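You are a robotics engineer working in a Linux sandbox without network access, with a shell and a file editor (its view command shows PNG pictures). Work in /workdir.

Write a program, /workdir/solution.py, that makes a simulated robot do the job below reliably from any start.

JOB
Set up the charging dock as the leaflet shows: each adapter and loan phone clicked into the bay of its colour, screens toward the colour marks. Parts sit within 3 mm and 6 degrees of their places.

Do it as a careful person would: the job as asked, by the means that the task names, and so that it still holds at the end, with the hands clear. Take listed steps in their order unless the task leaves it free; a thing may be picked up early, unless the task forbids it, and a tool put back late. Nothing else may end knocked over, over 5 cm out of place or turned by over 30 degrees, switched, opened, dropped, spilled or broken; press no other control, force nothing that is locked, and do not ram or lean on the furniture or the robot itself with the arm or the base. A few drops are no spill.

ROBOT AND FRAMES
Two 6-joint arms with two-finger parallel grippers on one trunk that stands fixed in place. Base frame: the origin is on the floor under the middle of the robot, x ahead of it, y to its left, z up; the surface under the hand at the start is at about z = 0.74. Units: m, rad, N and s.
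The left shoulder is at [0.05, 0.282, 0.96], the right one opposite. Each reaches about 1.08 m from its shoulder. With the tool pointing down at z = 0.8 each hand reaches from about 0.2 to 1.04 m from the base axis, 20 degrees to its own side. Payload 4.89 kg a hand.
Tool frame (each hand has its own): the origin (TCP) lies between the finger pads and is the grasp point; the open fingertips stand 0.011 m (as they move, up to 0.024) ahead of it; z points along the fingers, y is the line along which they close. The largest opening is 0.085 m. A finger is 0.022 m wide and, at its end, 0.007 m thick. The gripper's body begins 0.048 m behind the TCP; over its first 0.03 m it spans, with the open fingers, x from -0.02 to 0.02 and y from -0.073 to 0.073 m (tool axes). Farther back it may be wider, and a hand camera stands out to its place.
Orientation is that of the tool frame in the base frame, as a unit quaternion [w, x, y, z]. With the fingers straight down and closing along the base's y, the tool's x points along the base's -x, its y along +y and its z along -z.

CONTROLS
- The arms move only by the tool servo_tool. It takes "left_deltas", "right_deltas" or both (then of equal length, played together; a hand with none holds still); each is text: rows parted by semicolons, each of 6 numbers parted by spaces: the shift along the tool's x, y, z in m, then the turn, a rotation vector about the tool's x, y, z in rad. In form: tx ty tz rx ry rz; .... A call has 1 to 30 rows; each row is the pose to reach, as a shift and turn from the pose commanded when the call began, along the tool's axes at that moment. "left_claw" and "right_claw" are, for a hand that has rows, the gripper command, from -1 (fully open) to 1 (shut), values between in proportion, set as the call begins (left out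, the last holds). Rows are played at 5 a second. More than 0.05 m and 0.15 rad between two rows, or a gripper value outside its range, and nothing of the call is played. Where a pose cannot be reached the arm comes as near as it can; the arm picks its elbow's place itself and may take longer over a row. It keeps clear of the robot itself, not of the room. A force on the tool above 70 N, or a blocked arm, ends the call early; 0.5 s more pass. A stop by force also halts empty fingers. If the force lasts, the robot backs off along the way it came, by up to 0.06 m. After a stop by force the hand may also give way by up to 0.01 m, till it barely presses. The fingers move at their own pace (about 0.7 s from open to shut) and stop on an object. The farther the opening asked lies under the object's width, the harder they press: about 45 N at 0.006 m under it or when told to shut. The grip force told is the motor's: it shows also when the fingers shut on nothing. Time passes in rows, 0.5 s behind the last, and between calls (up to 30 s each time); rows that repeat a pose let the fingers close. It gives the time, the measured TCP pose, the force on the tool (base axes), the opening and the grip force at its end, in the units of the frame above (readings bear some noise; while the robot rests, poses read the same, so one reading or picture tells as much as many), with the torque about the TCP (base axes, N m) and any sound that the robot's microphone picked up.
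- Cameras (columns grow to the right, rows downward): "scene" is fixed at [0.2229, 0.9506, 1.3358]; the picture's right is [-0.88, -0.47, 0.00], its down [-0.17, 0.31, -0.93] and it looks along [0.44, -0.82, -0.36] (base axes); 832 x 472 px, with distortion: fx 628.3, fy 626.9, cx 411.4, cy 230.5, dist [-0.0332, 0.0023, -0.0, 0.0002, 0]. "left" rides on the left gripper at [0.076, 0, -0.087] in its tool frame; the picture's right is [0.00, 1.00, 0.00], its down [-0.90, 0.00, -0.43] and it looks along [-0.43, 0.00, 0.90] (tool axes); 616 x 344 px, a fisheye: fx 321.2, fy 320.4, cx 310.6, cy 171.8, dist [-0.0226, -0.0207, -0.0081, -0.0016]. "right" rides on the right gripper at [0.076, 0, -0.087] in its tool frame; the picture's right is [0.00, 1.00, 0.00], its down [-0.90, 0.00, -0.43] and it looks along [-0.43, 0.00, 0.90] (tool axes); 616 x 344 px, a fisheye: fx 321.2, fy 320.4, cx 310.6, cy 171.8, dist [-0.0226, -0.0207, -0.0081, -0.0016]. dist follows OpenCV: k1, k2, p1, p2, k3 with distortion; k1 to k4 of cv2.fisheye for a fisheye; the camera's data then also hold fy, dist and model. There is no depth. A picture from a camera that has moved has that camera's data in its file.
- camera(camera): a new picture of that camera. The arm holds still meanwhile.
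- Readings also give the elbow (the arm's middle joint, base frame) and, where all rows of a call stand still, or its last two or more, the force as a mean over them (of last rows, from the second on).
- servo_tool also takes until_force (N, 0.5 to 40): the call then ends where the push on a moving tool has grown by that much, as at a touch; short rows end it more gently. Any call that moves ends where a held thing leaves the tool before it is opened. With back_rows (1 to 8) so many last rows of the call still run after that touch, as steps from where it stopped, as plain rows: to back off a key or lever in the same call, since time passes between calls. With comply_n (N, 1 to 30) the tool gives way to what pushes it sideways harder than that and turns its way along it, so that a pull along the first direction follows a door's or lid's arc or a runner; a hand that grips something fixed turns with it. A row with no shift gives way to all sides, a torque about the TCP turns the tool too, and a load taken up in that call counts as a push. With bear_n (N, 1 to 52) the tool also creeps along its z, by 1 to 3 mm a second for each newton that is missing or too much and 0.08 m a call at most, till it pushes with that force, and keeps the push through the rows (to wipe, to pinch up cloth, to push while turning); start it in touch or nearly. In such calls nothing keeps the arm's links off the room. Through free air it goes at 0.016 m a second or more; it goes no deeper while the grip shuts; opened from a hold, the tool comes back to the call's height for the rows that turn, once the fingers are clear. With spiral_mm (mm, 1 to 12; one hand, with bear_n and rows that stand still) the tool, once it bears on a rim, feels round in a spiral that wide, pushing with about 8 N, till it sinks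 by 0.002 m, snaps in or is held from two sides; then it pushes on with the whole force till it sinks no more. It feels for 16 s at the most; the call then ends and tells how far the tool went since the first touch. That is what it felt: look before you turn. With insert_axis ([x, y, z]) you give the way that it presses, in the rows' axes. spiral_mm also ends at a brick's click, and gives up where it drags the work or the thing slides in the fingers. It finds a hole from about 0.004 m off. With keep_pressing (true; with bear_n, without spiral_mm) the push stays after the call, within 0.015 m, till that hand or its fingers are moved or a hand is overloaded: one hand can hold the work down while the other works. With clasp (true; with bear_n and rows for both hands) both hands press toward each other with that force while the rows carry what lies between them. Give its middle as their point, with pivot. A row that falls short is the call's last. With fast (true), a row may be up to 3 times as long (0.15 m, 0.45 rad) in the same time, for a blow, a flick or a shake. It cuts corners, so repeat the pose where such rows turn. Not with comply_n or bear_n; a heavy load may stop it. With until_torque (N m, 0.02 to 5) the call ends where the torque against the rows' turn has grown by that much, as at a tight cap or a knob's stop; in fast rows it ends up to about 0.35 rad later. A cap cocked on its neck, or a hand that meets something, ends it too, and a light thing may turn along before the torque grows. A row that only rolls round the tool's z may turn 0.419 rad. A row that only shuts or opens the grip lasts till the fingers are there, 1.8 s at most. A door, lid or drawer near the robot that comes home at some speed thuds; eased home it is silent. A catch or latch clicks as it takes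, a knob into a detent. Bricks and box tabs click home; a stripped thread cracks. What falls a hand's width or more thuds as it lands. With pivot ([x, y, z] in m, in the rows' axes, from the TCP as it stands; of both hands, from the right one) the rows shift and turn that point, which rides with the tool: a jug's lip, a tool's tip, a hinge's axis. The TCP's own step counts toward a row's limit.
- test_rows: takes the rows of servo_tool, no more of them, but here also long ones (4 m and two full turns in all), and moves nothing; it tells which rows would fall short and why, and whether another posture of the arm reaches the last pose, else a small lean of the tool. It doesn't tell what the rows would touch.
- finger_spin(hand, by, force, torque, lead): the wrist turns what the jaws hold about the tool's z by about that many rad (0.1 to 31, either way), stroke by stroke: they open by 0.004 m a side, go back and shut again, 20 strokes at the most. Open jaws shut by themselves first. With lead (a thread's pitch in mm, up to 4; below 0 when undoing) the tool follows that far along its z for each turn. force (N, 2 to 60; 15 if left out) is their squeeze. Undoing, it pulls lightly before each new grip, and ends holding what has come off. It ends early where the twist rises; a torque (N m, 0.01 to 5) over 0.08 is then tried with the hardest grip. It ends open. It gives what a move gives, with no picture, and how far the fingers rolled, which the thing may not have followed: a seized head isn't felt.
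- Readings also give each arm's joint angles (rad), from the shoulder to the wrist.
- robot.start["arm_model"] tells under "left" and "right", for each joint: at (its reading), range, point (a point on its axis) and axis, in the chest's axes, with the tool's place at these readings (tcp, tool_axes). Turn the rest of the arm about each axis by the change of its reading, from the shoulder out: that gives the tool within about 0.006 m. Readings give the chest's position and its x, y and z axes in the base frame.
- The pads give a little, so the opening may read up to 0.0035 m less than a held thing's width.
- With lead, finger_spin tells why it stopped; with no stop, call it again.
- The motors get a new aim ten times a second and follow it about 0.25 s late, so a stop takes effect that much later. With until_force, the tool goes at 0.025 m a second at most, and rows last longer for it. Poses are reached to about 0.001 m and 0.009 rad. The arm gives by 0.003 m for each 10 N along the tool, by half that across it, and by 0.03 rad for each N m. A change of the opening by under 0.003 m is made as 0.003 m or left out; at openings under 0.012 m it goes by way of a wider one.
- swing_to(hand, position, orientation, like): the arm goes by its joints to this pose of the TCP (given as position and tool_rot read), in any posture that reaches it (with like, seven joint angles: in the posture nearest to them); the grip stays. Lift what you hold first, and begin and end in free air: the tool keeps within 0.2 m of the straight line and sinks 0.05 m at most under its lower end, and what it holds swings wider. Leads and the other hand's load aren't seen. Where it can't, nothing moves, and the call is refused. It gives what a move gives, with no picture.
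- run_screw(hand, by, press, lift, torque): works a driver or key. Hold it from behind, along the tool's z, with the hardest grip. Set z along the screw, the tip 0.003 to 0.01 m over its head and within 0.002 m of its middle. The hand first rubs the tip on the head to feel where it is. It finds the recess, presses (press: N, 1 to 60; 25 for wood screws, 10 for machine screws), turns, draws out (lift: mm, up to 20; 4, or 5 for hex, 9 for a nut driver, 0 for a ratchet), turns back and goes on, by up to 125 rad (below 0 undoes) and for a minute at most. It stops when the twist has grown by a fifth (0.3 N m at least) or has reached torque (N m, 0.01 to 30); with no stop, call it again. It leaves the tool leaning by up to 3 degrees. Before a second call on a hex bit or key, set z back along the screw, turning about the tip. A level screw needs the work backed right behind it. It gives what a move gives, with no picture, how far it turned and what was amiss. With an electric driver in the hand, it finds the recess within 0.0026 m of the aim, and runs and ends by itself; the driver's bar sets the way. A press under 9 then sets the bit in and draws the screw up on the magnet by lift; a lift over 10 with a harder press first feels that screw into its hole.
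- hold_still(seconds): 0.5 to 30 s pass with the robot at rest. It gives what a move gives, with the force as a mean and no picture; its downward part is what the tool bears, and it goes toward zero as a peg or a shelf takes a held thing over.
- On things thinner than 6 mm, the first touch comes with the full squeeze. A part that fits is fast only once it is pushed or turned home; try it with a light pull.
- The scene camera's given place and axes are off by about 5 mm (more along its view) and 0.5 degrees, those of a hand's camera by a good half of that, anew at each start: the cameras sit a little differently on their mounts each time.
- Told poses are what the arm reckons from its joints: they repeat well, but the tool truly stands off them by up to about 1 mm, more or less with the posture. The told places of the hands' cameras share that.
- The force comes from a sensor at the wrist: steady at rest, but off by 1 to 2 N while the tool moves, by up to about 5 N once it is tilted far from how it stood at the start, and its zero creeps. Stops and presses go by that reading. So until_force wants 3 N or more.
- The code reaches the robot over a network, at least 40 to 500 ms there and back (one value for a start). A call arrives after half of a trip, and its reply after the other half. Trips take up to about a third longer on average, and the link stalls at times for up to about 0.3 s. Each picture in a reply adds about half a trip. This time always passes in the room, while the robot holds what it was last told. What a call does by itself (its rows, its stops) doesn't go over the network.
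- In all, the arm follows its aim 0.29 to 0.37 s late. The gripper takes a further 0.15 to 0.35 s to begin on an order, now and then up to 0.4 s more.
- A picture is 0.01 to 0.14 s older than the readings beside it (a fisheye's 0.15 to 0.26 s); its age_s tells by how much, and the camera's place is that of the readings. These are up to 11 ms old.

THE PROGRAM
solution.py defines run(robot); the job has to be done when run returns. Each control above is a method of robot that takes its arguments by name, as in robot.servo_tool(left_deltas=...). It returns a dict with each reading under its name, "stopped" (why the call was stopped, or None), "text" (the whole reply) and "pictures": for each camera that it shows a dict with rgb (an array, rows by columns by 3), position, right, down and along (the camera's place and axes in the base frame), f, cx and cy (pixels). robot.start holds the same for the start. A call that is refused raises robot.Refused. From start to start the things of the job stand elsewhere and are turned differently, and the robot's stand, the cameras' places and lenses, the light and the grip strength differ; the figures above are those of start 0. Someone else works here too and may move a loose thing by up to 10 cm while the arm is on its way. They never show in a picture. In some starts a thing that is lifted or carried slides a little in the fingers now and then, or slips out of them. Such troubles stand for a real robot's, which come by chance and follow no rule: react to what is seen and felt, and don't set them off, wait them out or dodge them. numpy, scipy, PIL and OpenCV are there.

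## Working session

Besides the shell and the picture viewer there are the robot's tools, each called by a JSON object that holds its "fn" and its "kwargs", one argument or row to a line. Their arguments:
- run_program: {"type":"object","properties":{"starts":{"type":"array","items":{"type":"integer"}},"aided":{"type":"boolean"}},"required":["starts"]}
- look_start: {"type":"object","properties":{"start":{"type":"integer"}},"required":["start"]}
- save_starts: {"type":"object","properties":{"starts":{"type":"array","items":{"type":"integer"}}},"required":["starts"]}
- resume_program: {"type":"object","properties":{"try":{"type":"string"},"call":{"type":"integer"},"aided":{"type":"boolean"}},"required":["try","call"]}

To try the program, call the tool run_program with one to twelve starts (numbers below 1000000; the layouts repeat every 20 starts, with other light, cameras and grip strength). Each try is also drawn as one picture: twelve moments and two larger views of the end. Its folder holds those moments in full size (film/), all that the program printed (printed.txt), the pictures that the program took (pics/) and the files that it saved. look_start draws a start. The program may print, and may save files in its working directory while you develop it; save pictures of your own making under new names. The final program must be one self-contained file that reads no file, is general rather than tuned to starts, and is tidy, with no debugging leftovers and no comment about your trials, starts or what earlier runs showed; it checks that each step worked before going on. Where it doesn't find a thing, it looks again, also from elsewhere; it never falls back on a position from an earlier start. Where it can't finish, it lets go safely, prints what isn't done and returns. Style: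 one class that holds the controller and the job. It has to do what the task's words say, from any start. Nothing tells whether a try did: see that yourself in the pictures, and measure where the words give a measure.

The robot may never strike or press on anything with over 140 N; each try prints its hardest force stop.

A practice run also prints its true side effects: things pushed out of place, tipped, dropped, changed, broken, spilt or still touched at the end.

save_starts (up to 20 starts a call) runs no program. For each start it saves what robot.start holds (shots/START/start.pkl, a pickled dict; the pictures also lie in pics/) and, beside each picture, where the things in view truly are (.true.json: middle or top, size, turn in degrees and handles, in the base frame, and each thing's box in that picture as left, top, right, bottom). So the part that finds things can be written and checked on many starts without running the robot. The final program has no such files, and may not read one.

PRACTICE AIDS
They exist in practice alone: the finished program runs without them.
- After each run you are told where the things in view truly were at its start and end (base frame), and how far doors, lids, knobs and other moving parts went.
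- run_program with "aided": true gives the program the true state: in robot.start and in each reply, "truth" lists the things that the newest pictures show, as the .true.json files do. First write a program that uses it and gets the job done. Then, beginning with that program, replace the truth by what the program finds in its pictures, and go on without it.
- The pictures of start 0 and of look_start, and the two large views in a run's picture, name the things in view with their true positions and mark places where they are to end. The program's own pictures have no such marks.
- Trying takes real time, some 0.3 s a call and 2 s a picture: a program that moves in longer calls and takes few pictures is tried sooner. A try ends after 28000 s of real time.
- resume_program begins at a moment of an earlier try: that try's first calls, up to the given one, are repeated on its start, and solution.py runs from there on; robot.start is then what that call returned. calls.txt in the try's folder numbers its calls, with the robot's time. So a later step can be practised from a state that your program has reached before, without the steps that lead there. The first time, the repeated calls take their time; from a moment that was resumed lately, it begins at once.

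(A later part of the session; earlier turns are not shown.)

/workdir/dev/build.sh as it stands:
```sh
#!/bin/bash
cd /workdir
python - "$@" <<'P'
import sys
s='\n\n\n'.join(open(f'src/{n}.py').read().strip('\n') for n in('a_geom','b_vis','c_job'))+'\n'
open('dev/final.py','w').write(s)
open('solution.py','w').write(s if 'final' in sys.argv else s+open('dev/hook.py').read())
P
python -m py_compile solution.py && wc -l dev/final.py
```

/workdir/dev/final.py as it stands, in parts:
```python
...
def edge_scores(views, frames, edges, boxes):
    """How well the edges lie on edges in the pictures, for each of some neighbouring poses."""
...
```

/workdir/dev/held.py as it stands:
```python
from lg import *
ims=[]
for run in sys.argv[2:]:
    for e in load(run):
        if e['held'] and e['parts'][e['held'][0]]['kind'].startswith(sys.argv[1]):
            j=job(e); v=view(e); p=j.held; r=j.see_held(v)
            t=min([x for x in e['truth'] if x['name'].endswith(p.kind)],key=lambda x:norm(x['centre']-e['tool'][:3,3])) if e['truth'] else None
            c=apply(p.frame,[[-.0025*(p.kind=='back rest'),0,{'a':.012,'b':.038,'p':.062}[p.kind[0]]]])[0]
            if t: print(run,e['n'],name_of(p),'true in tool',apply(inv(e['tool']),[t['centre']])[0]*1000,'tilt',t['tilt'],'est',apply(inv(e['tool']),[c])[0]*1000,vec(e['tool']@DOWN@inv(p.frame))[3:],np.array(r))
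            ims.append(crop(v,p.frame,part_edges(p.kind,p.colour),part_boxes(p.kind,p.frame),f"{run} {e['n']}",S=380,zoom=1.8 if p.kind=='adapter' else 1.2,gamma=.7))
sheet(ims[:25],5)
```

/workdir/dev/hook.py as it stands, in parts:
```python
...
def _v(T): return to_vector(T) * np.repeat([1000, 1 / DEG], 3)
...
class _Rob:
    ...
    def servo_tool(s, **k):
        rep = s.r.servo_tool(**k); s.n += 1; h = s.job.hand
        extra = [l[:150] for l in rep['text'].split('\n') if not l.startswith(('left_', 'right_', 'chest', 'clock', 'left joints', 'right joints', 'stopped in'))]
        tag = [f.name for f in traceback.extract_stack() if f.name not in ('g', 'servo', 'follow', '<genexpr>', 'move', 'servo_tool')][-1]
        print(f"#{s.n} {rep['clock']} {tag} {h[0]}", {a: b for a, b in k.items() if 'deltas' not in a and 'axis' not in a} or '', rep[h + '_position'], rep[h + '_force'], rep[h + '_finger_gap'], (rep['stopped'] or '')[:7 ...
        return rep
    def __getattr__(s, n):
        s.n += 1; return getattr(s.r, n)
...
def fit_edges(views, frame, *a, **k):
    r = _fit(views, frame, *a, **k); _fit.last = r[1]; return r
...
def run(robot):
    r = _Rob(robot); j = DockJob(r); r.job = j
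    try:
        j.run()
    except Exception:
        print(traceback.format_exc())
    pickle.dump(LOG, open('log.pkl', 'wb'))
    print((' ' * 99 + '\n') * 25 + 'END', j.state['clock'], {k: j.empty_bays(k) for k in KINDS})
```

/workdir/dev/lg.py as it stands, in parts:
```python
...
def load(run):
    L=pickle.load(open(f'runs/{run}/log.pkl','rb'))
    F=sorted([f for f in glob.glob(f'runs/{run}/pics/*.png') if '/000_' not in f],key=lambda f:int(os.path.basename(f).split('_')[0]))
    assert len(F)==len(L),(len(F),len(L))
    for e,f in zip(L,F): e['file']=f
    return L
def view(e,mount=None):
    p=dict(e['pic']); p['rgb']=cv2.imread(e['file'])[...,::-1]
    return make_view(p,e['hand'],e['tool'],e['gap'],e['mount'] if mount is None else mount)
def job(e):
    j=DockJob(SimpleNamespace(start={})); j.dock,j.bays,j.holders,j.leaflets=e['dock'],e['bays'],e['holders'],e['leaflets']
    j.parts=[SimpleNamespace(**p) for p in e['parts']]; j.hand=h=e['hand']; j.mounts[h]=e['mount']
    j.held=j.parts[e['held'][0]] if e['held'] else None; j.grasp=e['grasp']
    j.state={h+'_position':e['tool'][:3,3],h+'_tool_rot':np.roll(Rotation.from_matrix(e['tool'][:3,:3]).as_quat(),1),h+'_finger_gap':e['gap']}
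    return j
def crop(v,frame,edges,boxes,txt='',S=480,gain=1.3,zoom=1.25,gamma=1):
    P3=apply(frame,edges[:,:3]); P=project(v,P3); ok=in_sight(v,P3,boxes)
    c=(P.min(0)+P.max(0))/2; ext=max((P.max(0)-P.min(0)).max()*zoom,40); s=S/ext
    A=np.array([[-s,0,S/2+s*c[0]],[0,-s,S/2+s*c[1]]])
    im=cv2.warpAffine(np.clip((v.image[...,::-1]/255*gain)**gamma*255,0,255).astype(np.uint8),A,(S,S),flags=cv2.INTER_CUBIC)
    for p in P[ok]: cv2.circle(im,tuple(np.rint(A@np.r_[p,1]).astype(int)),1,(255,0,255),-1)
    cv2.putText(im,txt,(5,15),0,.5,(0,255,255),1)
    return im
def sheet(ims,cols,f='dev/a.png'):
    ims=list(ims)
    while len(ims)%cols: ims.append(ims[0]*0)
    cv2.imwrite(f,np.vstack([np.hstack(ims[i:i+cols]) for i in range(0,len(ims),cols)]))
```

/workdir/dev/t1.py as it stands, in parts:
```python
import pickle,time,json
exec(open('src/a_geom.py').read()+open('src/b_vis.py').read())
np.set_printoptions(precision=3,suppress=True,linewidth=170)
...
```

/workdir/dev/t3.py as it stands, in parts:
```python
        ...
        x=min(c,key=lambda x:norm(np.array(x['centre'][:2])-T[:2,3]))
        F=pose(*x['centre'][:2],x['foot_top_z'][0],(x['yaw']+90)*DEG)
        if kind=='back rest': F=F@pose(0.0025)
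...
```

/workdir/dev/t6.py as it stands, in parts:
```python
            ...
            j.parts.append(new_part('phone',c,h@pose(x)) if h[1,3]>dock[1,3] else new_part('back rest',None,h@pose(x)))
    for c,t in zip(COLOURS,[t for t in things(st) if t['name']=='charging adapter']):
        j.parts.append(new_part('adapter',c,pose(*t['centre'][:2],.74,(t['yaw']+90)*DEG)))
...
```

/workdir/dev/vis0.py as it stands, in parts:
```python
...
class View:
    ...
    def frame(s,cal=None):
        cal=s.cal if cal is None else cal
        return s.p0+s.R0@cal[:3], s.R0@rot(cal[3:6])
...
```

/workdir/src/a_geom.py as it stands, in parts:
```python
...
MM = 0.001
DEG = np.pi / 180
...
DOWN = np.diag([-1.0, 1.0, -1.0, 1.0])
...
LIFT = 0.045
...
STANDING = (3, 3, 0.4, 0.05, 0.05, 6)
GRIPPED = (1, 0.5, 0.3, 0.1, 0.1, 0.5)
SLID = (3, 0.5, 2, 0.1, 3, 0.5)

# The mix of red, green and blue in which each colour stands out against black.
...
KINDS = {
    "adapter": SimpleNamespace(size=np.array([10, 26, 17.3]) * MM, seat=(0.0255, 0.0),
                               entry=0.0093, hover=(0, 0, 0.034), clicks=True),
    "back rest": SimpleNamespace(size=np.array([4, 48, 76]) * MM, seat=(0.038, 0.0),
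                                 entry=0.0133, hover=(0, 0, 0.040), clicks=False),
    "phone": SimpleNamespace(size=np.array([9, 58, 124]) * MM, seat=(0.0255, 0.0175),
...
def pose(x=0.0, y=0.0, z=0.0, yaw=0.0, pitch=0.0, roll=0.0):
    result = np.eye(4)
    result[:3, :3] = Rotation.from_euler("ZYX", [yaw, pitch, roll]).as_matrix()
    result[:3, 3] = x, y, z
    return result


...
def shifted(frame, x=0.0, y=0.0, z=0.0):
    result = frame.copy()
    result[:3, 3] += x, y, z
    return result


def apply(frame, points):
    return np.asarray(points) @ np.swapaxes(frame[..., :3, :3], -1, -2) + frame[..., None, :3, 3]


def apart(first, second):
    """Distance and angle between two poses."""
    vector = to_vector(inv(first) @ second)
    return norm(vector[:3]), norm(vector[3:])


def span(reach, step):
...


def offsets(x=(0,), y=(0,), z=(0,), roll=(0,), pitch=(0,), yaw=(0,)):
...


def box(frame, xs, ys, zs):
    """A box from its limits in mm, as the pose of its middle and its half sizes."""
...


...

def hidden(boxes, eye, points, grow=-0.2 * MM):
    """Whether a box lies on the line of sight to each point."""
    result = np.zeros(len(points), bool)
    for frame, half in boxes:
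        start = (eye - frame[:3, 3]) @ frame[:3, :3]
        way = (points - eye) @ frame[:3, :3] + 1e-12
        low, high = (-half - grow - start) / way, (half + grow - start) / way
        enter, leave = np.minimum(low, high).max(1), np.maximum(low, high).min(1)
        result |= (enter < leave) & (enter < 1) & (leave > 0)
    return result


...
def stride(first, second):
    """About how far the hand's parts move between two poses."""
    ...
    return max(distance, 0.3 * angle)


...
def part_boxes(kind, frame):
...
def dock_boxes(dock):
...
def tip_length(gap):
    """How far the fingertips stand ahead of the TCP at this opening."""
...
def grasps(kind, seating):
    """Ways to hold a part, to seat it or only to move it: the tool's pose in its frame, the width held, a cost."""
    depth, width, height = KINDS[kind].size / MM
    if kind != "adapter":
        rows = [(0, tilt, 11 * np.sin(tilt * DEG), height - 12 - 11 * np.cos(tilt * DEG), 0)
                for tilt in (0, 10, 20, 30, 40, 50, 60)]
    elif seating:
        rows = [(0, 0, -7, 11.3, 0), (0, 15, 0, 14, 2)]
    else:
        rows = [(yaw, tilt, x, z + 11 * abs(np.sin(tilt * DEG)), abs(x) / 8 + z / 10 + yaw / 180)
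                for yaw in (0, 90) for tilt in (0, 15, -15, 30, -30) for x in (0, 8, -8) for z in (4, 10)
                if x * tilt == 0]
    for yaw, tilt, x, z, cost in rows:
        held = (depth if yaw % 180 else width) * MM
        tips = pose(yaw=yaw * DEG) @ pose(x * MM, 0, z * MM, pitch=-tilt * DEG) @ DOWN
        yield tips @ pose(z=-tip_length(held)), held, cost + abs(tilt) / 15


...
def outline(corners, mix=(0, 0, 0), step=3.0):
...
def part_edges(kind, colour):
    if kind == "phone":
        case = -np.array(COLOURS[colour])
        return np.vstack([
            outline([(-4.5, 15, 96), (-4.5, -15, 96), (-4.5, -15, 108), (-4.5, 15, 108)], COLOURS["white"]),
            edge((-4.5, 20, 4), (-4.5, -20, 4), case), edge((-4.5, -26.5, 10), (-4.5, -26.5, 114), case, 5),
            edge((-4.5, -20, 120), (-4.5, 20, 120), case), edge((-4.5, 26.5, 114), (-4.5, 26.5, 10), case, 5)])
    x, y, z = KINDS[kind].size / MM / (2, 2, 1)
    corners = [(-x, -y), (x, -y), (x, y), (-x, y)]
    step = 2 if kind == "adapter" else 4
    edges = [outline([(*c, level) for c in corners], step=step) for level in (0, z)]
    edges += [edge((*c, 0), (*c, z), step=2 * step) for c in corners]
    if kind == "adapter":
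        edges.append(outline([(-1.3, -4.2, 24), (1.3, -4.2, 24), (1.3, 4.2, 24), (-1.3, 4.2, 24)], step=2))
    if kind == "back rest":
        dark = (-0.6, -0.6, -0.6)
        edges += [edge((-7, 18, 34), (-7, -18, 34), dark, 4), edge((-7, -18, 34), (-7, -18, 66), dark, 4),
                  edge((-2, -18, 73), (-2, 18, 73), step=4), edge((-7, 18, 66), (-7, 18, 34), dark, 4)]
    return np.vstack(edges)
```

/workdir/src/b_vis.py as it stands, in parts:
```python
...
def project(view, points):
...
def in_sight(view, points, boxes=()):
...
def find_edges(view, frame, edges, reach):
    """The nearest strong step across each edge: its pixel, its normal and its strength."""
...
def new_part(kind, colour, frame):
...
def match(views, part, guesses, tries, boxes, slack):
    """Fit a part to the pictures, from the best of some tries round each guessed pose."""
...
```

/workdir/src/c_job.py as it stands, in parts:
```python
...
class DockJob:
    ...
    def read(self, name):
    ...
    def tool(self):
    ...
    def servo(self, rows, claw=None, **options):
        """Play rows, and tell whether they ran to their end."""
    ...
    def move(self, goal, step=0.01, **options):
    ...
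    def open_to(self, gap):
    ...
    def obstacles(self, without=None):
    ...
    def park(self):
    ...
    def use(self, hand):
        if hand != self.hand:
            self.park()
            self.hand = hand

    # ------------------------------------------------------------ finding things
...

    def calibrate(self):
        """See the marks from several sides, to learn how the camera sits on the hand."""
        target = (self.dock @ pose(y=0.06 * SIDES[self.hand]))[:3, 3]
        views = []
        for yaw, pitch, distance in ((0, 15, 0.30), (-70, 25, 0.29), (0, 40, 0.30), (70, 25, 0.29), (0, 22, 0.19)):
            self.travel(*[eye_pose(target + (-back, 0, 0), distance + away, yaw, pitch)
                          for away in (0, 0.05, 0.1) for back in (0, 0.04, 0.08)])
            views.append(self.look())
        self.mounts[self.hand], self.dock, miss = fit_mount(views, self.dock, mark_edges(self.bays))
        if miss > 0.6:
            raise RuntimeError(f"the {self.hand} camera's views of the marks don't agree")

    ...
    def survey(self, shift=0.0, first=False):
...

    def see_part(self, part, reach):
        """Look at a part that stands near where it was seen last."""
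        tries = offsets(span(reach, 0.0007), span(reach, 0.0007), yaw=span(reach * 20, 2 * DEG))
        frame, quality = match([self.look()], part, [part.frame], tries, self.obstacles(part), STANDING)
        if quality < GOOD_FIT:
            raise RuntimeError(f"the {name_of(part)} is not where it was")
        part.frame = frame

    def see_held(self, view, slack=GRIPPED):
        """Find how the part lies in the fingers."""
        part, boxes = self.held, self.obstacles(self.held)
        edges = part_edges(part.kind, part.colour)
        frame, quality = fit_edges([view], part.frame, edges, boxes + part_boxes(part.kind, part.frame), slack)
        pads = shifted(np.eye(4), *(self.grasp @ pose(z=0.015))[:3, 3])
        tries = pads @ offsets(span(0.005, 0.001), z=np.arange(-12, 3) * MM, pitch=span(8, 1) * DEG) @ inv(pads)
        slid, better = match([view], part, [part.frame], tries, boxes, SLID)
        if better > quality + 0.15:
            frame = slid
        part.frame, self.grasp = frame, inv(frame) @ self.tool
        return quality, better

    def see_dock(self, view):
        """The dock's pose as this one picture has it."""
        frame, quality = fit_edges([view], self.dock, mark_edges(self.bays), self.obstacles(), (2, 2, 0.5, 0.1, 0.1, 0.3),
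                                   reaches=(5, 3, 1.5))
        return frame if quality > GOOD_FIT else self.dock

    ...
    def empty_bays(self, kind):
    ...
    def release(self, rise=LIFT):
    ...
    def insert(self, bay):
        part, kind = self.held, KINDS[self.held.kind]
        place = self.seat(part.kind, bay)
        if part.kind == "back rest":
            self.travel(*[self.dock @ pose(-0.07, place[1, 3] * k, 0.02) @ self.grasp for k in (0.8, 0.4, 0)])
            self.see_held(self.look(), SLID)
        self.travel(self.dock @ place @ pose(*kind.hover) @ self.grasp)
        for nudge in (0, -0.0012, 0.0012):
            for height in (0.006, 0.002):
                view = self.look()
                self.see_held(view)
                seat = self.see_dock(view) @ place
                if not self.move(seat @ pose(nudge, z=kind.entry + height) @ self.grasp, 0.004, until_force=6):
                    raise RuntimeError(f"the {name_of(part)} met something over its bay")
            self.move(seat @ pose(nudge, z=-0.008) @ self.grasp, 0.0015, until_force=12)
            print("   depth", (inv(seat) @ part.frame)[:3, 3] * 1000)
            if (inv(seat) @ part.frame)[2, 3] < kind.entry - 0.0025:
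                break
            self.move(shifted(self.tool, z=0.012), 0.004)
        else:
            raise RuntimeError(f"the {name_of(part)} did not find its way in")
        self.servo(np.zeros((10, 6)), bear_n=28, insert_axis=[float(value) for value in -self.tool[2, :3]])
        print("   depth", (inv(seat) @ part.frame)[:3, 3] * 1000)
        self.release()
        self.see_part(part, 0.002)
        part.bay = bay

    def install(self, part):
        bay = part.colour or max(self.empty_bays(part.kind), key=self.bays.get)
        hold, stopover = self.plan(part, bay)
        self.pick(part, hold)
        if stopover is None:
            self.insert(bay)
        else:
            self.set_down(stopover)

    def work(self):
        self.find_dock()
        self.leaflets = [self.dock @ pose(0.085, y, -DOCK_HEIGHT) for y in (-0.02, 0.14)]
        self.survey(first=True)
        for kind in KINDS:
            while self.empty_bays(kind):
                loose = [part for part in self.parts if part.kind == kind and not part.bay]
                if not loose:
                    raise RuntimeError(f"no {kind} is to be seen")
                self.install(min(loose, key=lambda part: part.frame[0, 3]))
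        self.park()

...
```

View /workdir/dev/a.png

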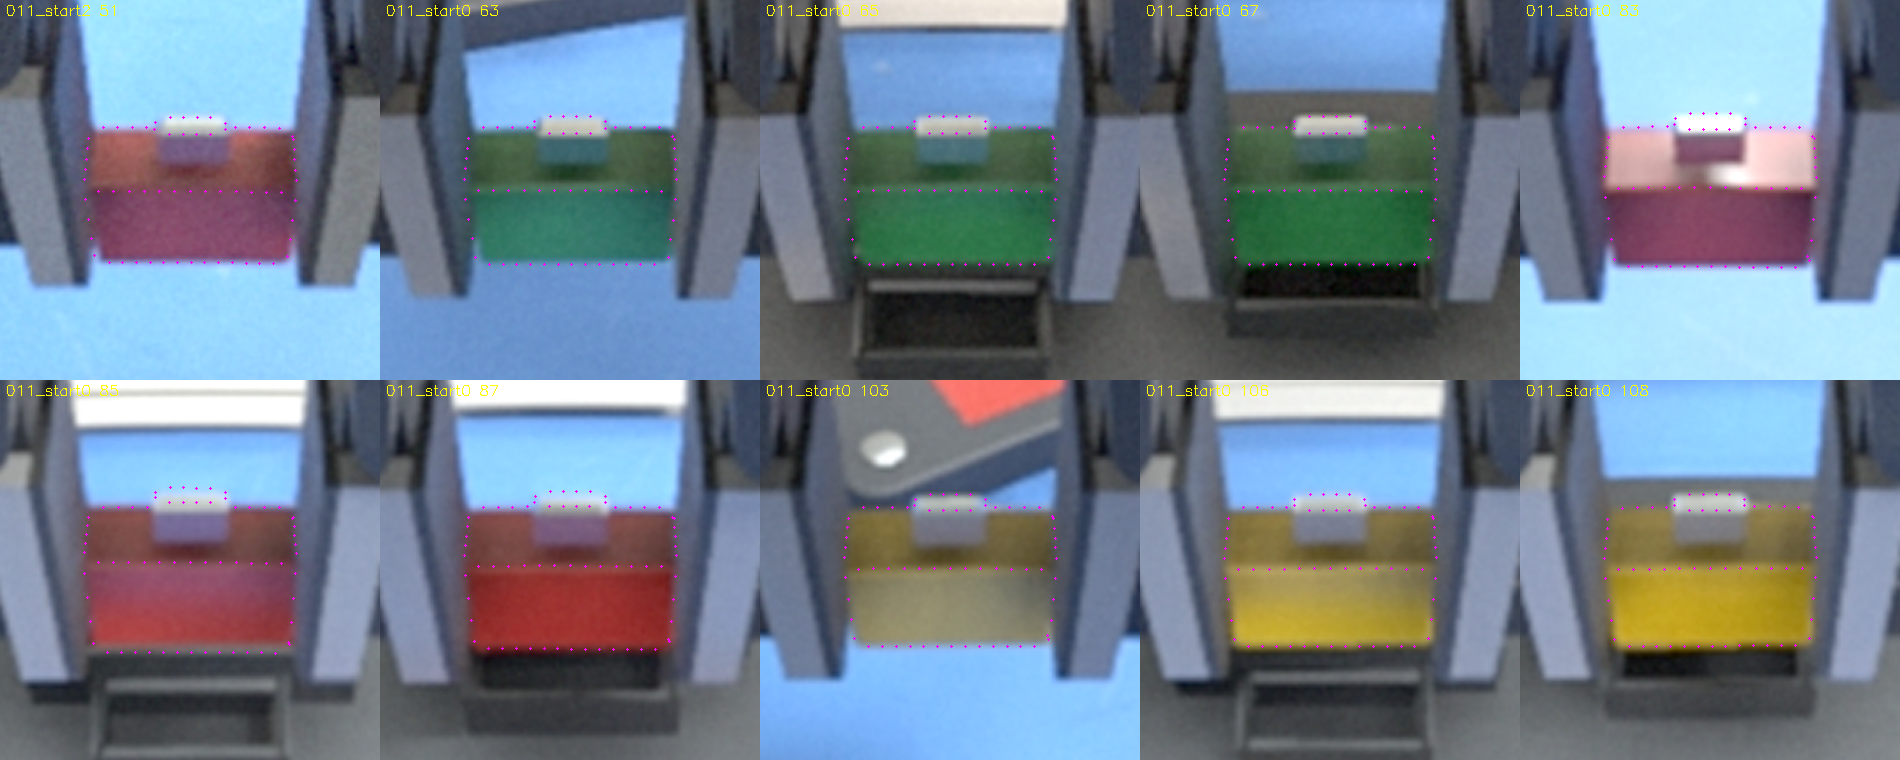

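```bash
cd /workdir && cat > dev/fitm.py <<'E'
from lg import *
def model(p):
    x,y,z0,z,tx,ty,tz=p
    c=[(-x,-y),(x,-y),(x,y),(-x,y)]
    def e(a,b,n):
        a,b=np.array(a,float),np.array(b,float); w=(b-a)/norm(b-a)
        return np.array([np.r_[(a+(b-a)*t)*MM,w,0,0,0] for t in np.linspace(.2,.8,n)])
    E=[e((*a,l),(*b,l),8 if a[0]==b[0] else 4) for l in(z0,z) for a,b in zip(c,c[1:]+c[:1])]+[e((*a,z0),(*a,z),4) for a in c]
    E+=[e((-tx,-ty,tz),(-tx,ty,tz),3),e((tx,-ty,tz),(tx,ty,tz),3),e((-tx,-ty,z+2),(-tx,-ty,tz),2),e((-tx,ty,z+2),(-tx,ty,tz),2)]
    return np.vstack(E)
D=[]
for run in('011_start2','011_start0'):
    for e in load(run):
        if e['tag']==['pick','see_part'] or 'calibrate' in e['tag']:
            v=view(e); j=job(e)
            for t in e['truth']:
                if t['name']=='charging adapter' and t['foot_top_z'][0]<.741 and norm(t['centre']-v.frame[:3,3])<.24:
                    F=pose(*t['centre'][:2],.74,(t['yaw']+90)*DEG); p=new_part('adapter',None,F); B=dock_boxes(e['dock'])
                    F,q=match([v],p,[F],offsets(span(.004,.0005),span(.004,.0005)),B,(3,3,.02,.02,.02,3))
                    if q>.6 and 'calibrate' not in e['tag']: D.append([v,F,B])
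print(len(D))
p=np.array([5,13,0,17.3,1.3,4.2,24.])
for it in range(4):
    found=[]
    for v,F,B in D:
        x,y,z0,z,tx,ty,tz=p
        E=model(p); ok=in_sight(v,apply(F,E[:,:3]),B+[box(F,(-x,x),(-y,y),(z0,z)),box(F,(-tx,tx),(-ty,ty),(z,tz))]); px,n,pk=find_edges(v,F,E,2); found.append((px,n,ok&(pk>8)))
    def res(a):
        E=model(a[:7]); return np.concatenate([((project(v,apply(F@pose(b[0]*MM,b[1]*MM,0,b[2]*DEG),E[:,:3]))-px)*n).sum(1)[ok] for (v,F,B),(px,n,ok),b in zip(D,found,a[7:].reshape(-1,3))])
    r=least_squares(res,np.r_[p,np.zeros(3*len(D))],loss='soft_l1',f_scale=.4); p=r.x[:7]; print(p,np.median(abs(r.fun)))
    for d,b in zip(D,r.x[7:].reshape(-1,3)): d[1]=d[1]@pose(b[0]*MM,b[1]*MM,0,b[2]*DEG)
sheet([crop(v,F,model(p),[box(F,(-x,x),(-y,y),(z0,z))],S=380,zoom=1.4,gamma=.8,gain=1) for v,F,B in D[:15]],5)
E
python dev/fitm.py
```

```text
14
[ 4.82 12.7   0.94 17.86  1.03  4.18 24.66] 0.212452359716593
[ 4.81 12.68  1.13 18.04  0.95  4.16 24.91] 0.21465232066614273
[ 4.8  12.68  1.21 18.12  0.95  4.15 24.99] 0.21283746902827386
[ 4.81 12.68  1.21 18.11  0.94  4.16 24.97] 0.21426078774646629
```

View /workdir/dev/a.png

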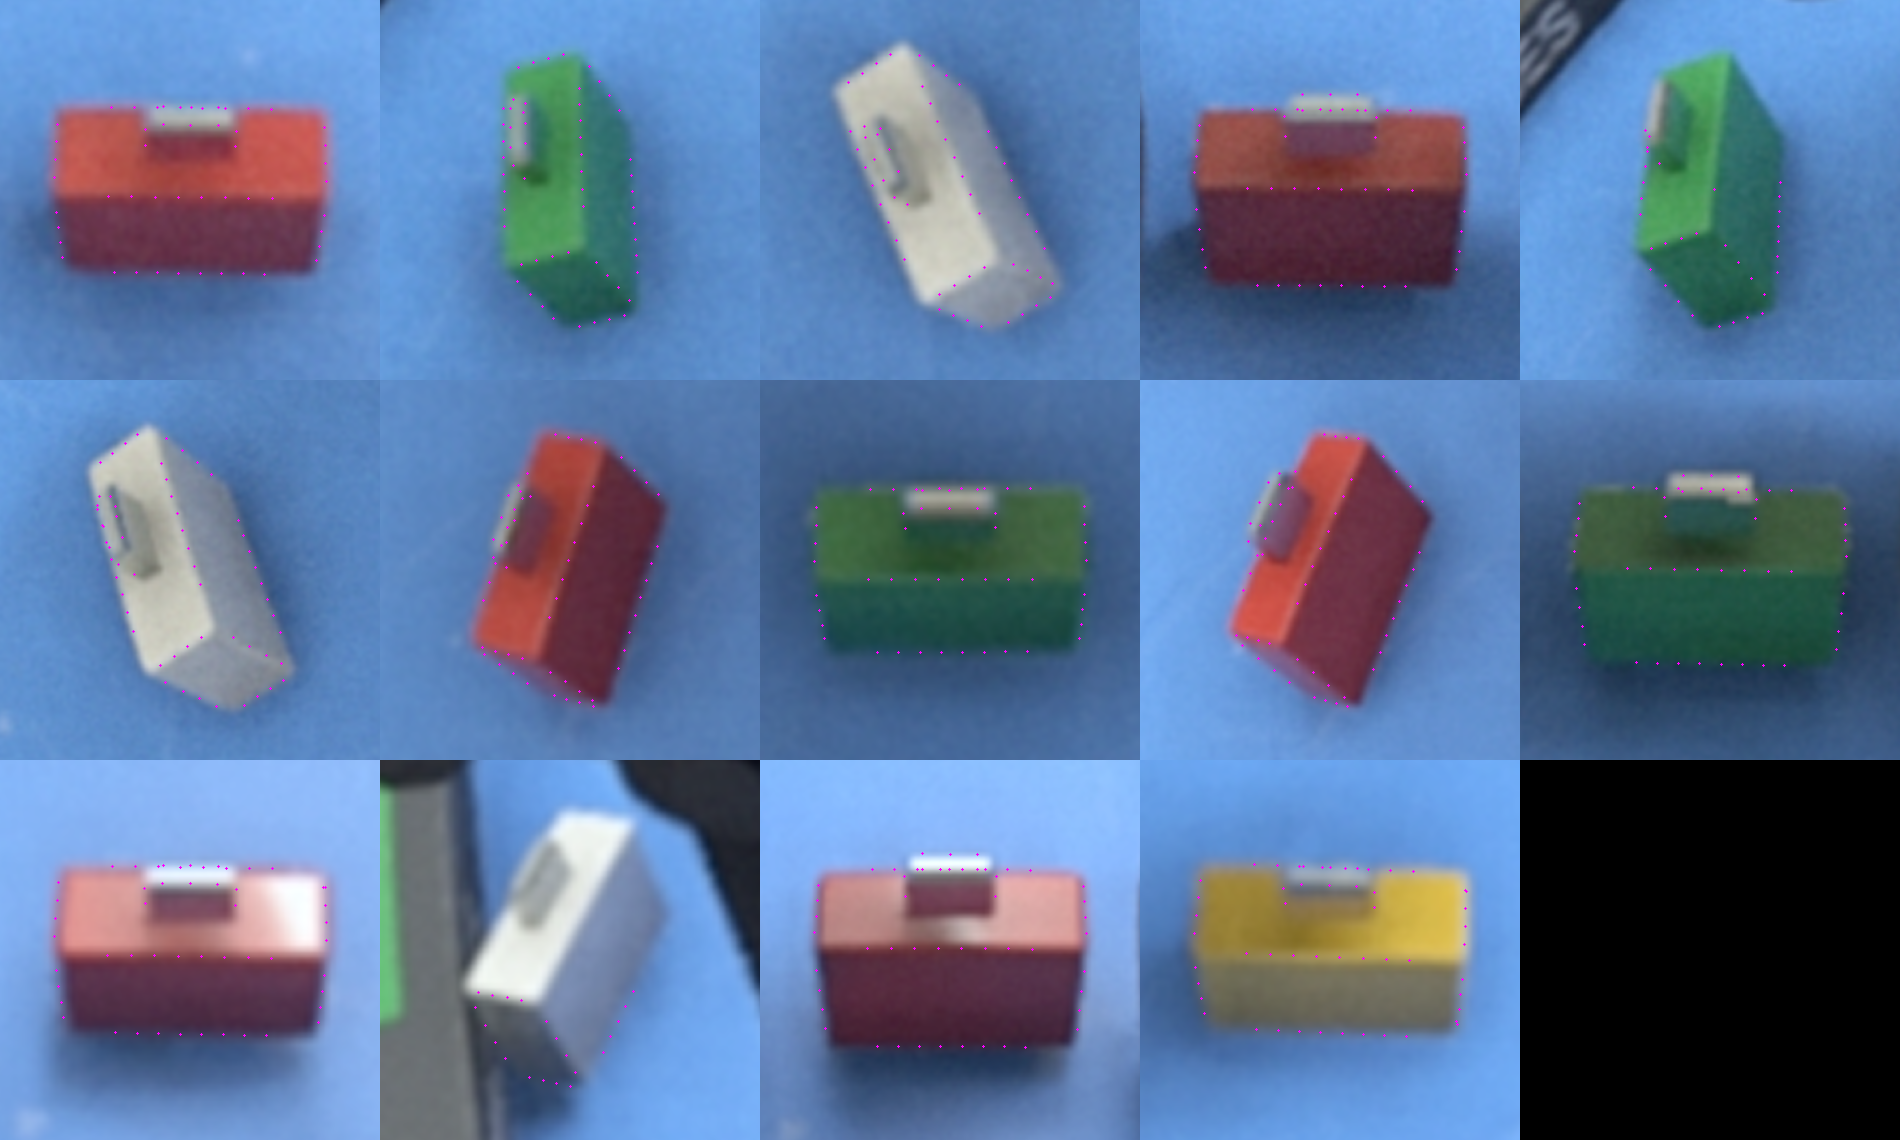

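View /workdir/runs/011_start2/film.png

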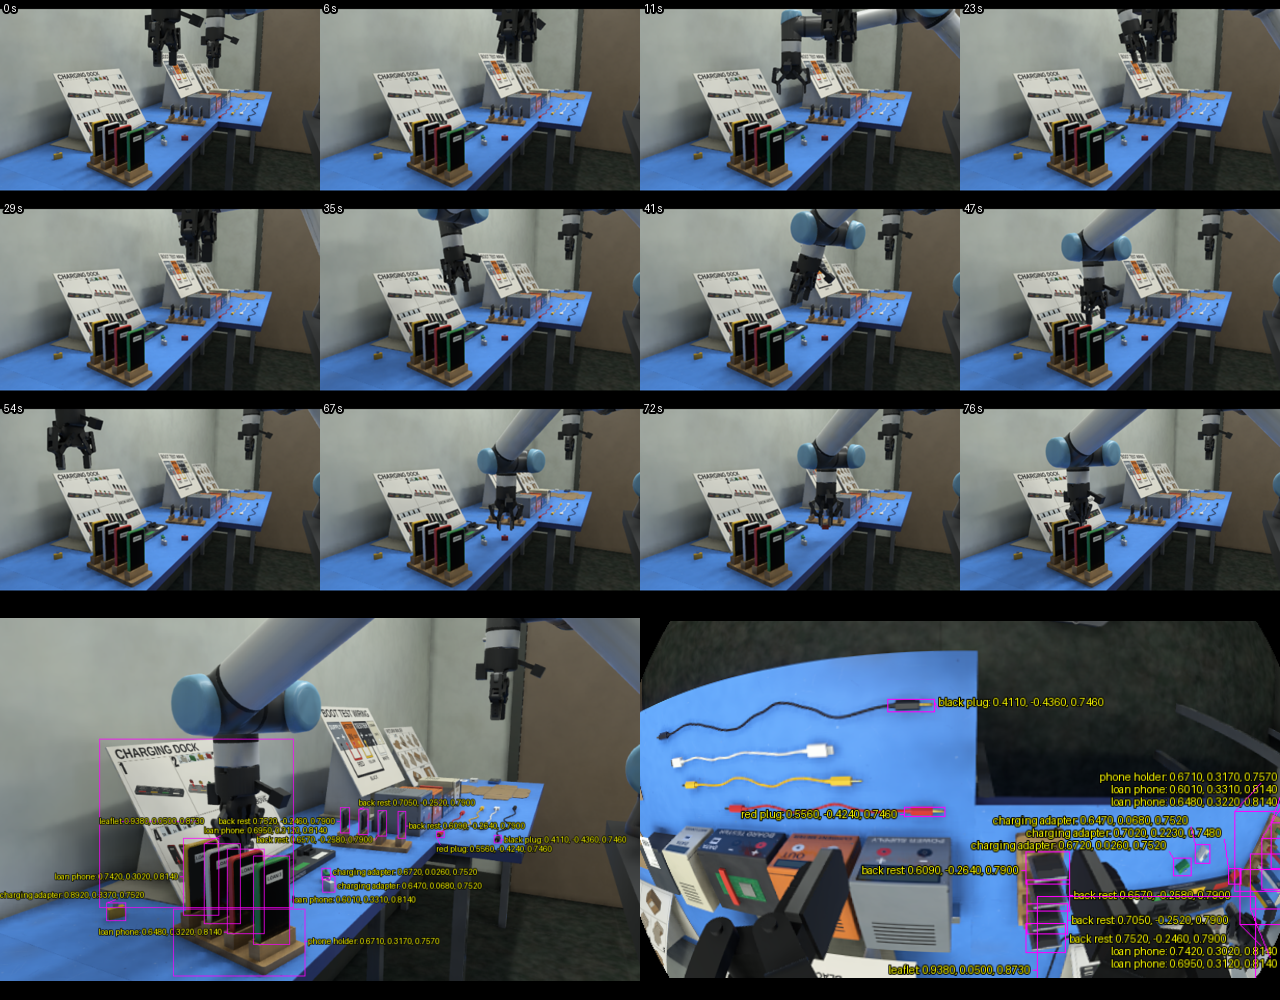

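```bash
cd /workdir && python - <<'E'
s=open('src/a_geom.py').read()
s=s.replace("(0, 0, -7, 11.3, 0), (0, 15, 0, 14, 2)","(0, 0, -6.5, 5.5, 0), (0, 15, -1, 8.5, 1), (0, 30, 2, 11, 1)")
s=s.replace("height - 12 - 11 * np.cos","height - 16 - 11 * np.cos")
s=s.replace('''    x, y, z = KINDS[kind].size / MM / (2, 2, 1)
''','''    x, y, z = KINDS[kind].size / MM / (2, 2, 1) - ((0.18, 0.25, 0) if kind == "adapter" else (0, 0, 0))
''').replace("outline([(-1.3, -4.2, 24), (1.3, -4.2, 24), (1.3, 4.2, 24), (-1.3, 4.2, 24)], step=2)","outline([(-1.1, -4.2, 24), (1.1, -4.2, 24), (1.1, 4.2, 24), (-1.1, 4.2, 24)], step=2)")
s=s.replace("for level in (0, z)]","for level in (0.25, z)]").replace("grow=-0.2 * MM","grow=-0.4 * MM")
s=s.replace("GRIPPED = (1, 0.5, 0.3, 0.1, 0.1, 0.5)\nSLID = (3, 0.5, 2, 0.1, 3, 0.5)\n","GRIPPED = (0.3, 0.3, 0.05, 0.05, 0.05, 0.3)\nSLID = (0.2, 0.5, 2, 0.1, 1, 0.5)\n")
open('src/a_geom.py','w').write(s)
s=open('src/c_job.py').read()
i=s.index('    def see_held'); j=s.index('    def see_dock')
s=s[:i]+'''    def see_held(self, view, anew=False):
        """Find how the part lies in the fingers: as before, unless it has plainly slid."""
        part, boxes = self.held, self.obstacles(self.held)
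        pads = pose(*(self.grasp @ pose(z=0.012))[:3, 3])
        edges = part_edges(part.kind, part.colour) - np.r_[pads[:3, 3], np.zeros(6)]
        tries = part.frame @ pads @ offsets(z=np.arange(-16, 3, 0.5) * MM, pitch=span(10, 1) * DEG)
        scores = edge_scores([view], tries, edges, boxes + part_boxes(part.kind, tries[len(tries) // 2] @ inv(pads)))
        (kept, quality), (slid, better) = (
            fit_edges([view], start, edges, boxes + part_boxes(part.kind, start @ inv(pads)), slack)
            for start, slack in ((part.frame @ pads, GRIPPED), (tries[scores.argmax()], SLID)))
        print("   held", _v(inv(part.frame @ pads) @ kept), _v(inv(part.frame @ pads) @ slid))
        if anew or better > quality + 0.12 and stride(kept, slid) > 0.0012 or better > quality - 0.05 and apart(kept, slid)[0] > 0.0015:
            kept = slid
        part.frame = kept @ inv(pads)
        self.grasp = inv(part.frame) @ self.tool
        return quality, better

'''+s[j:]
i=s.index("        self.servo(np.zeros((10, 6)), bear_n=28"); j=s.index('    def install')
s=s[:i]+'''        clicked = part.kind != "adapter" and self.press()
        self.release()
        self.see_part(part, 0.003)
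        if kind.clicks and not clicked:
            clicked = self.push_home(part)
        print("   depth", (inv(seat) @ part.frame)[:3, 3] * 1000, clicked)
        part.bay = bay

    def press(self, force=28):
        """Press straight down, and tell whether a click was heard."""
        self.servo(np.zeros((10, 6)), bear_n=force, insert_axis=[float(value) for value in -self.tool[2, :3]])
        return any(line.startswith("heard") and ("snap" in line or "click" in line)
                   for line in self.state["text"].splitlines())

    def push_home(self, part):
        """Press on a part's top with the fingertips, one on each side of its middle."""
        tilt = np.arccos(np.clip(-self.tool[2, 2], -1, 1))
        corner = 0.011 if tilt > 5 * DEG else 0
        touch = pose(z=KINDS[part.kind].size[2], pitch=-tilt) @ DOWN @ pose(-corner, 0, -tip_length(0.015))
        self.open_to(0.015)
        self.move(shifted(part.frame @ touch, z=0.012))
        self.move(shifted(part.frame @ touch, z=-0.005), 0.003, until_force=6)
        clicked = self.press() or self.press(38)
        part.frame = self.tool @ inv(touch)
        self.move(shifted(self.tool, z=LIFT), 0.015)
        return clicked

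'''+s[j:]
i=s.index("            while self.empty_bays(kind):"); j=s.index("        self.park()\n\n    def run")
s=s[:i]+'''            setbacks = 0
            while self.empty_bays(kind):
                loose = [part for part in self.parts if part.kind == kind and not part.bay]
                if not loose:
                    break
                try:
                    self.install(min(loose, key=lambda part: part.frame[0, 3]))
                except RuntimeError as trouble:
                    print(f"Setback: {trouble}.")
                    setbacks += 1
                    if setbacks > 3 or self.held:
                        raise
                    self.release()
                    self.survey()
'''+s[j:]
open('src/c_job.py','w').write(s)
s=open('dev/hook.py').read()
s=s.replace("(rep['stopped'] or '')[:75], extra or '')","(rep['stopped'] or '')[:75], extra or '', s.true(rep))")
s=s.replace("    def __getattr__(s, n):","""    def true(s, rep):
        j = s.job
        if not (j.held and rep.get('truth')): return ''
        j.state.update(rep)
        c = [x for x in rep['truth'] if x['name'].endswith(j.held.kind)]
        if not c: return ''
        t = min(c, key=lambda x: norm(x['centre'] - j.tool[:3, 3]))
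        mid = [-.0025 * (j.held.kind == 'back rest'), 0, {'a': .012, 'b': .038, 'p': .062}[j.held.kind[0]]]
        return f"TRUE {(apply(j.grasp @ inv(j.tool), [t['centre']])[0] - mid) * 1000} {t['tilt']}"
    def __getattr__(s, n):""")
s=s.replace("(' ' * 99 + '\\n') * 25","' ' * 2500 + '\\n'").replace("'END', j.state['clock'],","'END', j.state['clock'], 'wall %.0f cpu %.0f' % (time.time() - t0, time.process_time()),").replace("    r = _Rob(robot);","    t0 = time.time(); r = _Rob(robot);")
open('dev/hook.py','w').write(s)
E
dev/build.sh; echo "_v=lambda T: to_vector(T)*np.repeat([1000,1/DEG],3)" >> dev/final.py; python dev/held.py "" 009_start2 | cut -c1-200
```

```text
1005 dev/final.py
   held [-0.3   0.13 -0.01  0.    0.   -0.02] [ 0.04  0.07 -0.84  0.   -0.4  -0.07]
009_start2 56 red adapter true in tool [-5.33  0.19 22.59] tilt 0 est [-4.12  0.13 22.96] [-0.02 -0.01  0.02] [0.75 0.81]
   held [-0.63 -0.37 -0.01 -0.    0.01 -0.02] [ 0.05 -0.59 -0.87 -0.01  0.79 -0.04]
009_start2 58 red adapter true in tool [-5.2   0.11 22.2 ] tilt 1 est [-3.78 -0.06 23.09] [-0.    0.17  0.11] [0.83 0.86]
   held [-0.16 -0.37 -0.   -0.    0.   -0.04] [ 0.02 -0.56 -0.34 -0.01 -0.14 -0.05]
009_start2 60 red adapter true in tool [-5.04 -0.24 22.87] tilt 1 est [-3.79 -0.3  23.21] [-0.    0.28  0.17] [0.86 0.88]
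   held [-0.16  0.2  -0.    0.    0.01  0.01] [0.05 0.32 0.34 0.   1.48 0.05]
009_start2 79 white adapter true in tool [-3.57  0.59 22.93] tilt 0 est [-3.48  0.2  23.96] [-0.05  0.02 -0.01] [0.71 0.82]
   held [-0.08 -0.21 -0.   -0.    0.   -0.03] [ 0.05 -0.2   0.83 -0.    2.19 -0.04]
009_start2 81 white adapter true in tool [-3.8   0.25 23.3 ] tilt 1 est [-3.32  0.1  23.3 ] [ 0.01 -2.3   0.05] [0.69 0.81]
   held [ 0.22 -0.2   0.01 -0.    0.   -0.01] [ 0.06 -0.16  1.18 -0.    2.25 -0.03]
009_start2 83 white adapter true in tool [-3.5  -0.05 23.4 ] tilt 1 est [-4.03 -0.   24.14] [ 0.   -0.06  0.09] [0.71 0.81]
   held [-0.41  0.09 -0.01  0.    0.01  0.02] [ 0.    0.1  -0.28  0.    0.92  0.04]
009_start2 99 green adapter true in tool [-3.84 -0.27 23.27] tilt 0 est [-3.4   0.09 23.86] [ 0.18 -0.2  -0.02] [0.66 0.75]
   held [-0.14 -0.31 -0.   -0.    0.   -0.07] [ 0.04 -0.36  0.8   0.    2.15 -0.23]
009_start2 101 green adapter true in tool [-3.51 -0.15 23.23] tilt 0 est [-3.51 -0.02 23.9 ] [ 0.   -0.41  0.06] [0.85 0.86]
   held [-0.12 -0.08 -0.   -0.    0.   -0.03] [-0.   -0.1  -0.23 -0.    0.15 -0.11]
009_start2 103 green adapter true in tool [-3.82  0.25 22.93] tilt 0 est [-3.5  -0.16 24.04] [-0.01 -0.29  0.14] [0.78 0.8 ]
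   held [-0.41 -0.03 -0.01  0.    0.    0.02] [ 0.04 -0.13 -0.71 -0.    0.29  0.05]
009_start2 120 yellow adapter true in tool [-5.11 -0.   22.72] tilt 0 est [-3.93 -0.02 23.18] [ 0.11  0.26 -0.02] [0.62 0.62]
   held [-0.34 -0.22 -0.01 -0.    0.01 -0.  ] [ 0.04 -0.29 -0.   -0.01  1.79  0.04]
009_start2 123 yellow adapter true in tool [-5.58  0.28 22.76] tilt 2 est [-3.8  -0.05 23.29] [-0.    0.51  0.02] [0.66 0.77]
   held [-0.05 -0.18 -0.   -0.    0.    0.01] [ 0.01 -0.23  0.09 -0.01  0.97  0.07]
009_start2 125 yellow adapter true in tool [-5.48  0.28 22.66] tilt 2 est [-3.84 -0.2  23.32] [-0.    0.39  0.01] [0.86 0.91]
   held [-0.33  0.34 -0.01  0.    0.01  0.03] [ 0.02  0.25  0.26  0.   -2.6   0.14]
009_start2 143 back rest true in tool [-1.31  0.18 36.38] tilt 1 est [ 0.6   0.25 36.1 ] [-0.34  2.76 -0.14] [0.43 0.67]
   held [ 0.36  0.04  0.01 -0.    0.    0.11] [-0.01 -0.08  1.49  0.   -3.33  0.12]
009_start2 146 back rest true in tool [-1.31  0.53 36.41] tilt 2 est [ 1.07  0.43 34.88] [ 0.01  3.07 -0.13] [0.47 0.64]
   held [ 0.23  0.04  0.01 -0.    0.    0.05] [ 0.03  0.18  0.61 -0.   -1.11 -0.  ]
009_start2 148 back rest true in tool [-1.81 -0.07 35.82] tilt 2 est [ 1.99  0.79 36.28] [ 0.03 -0.33 -0.26] [0.51 0.57]
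```

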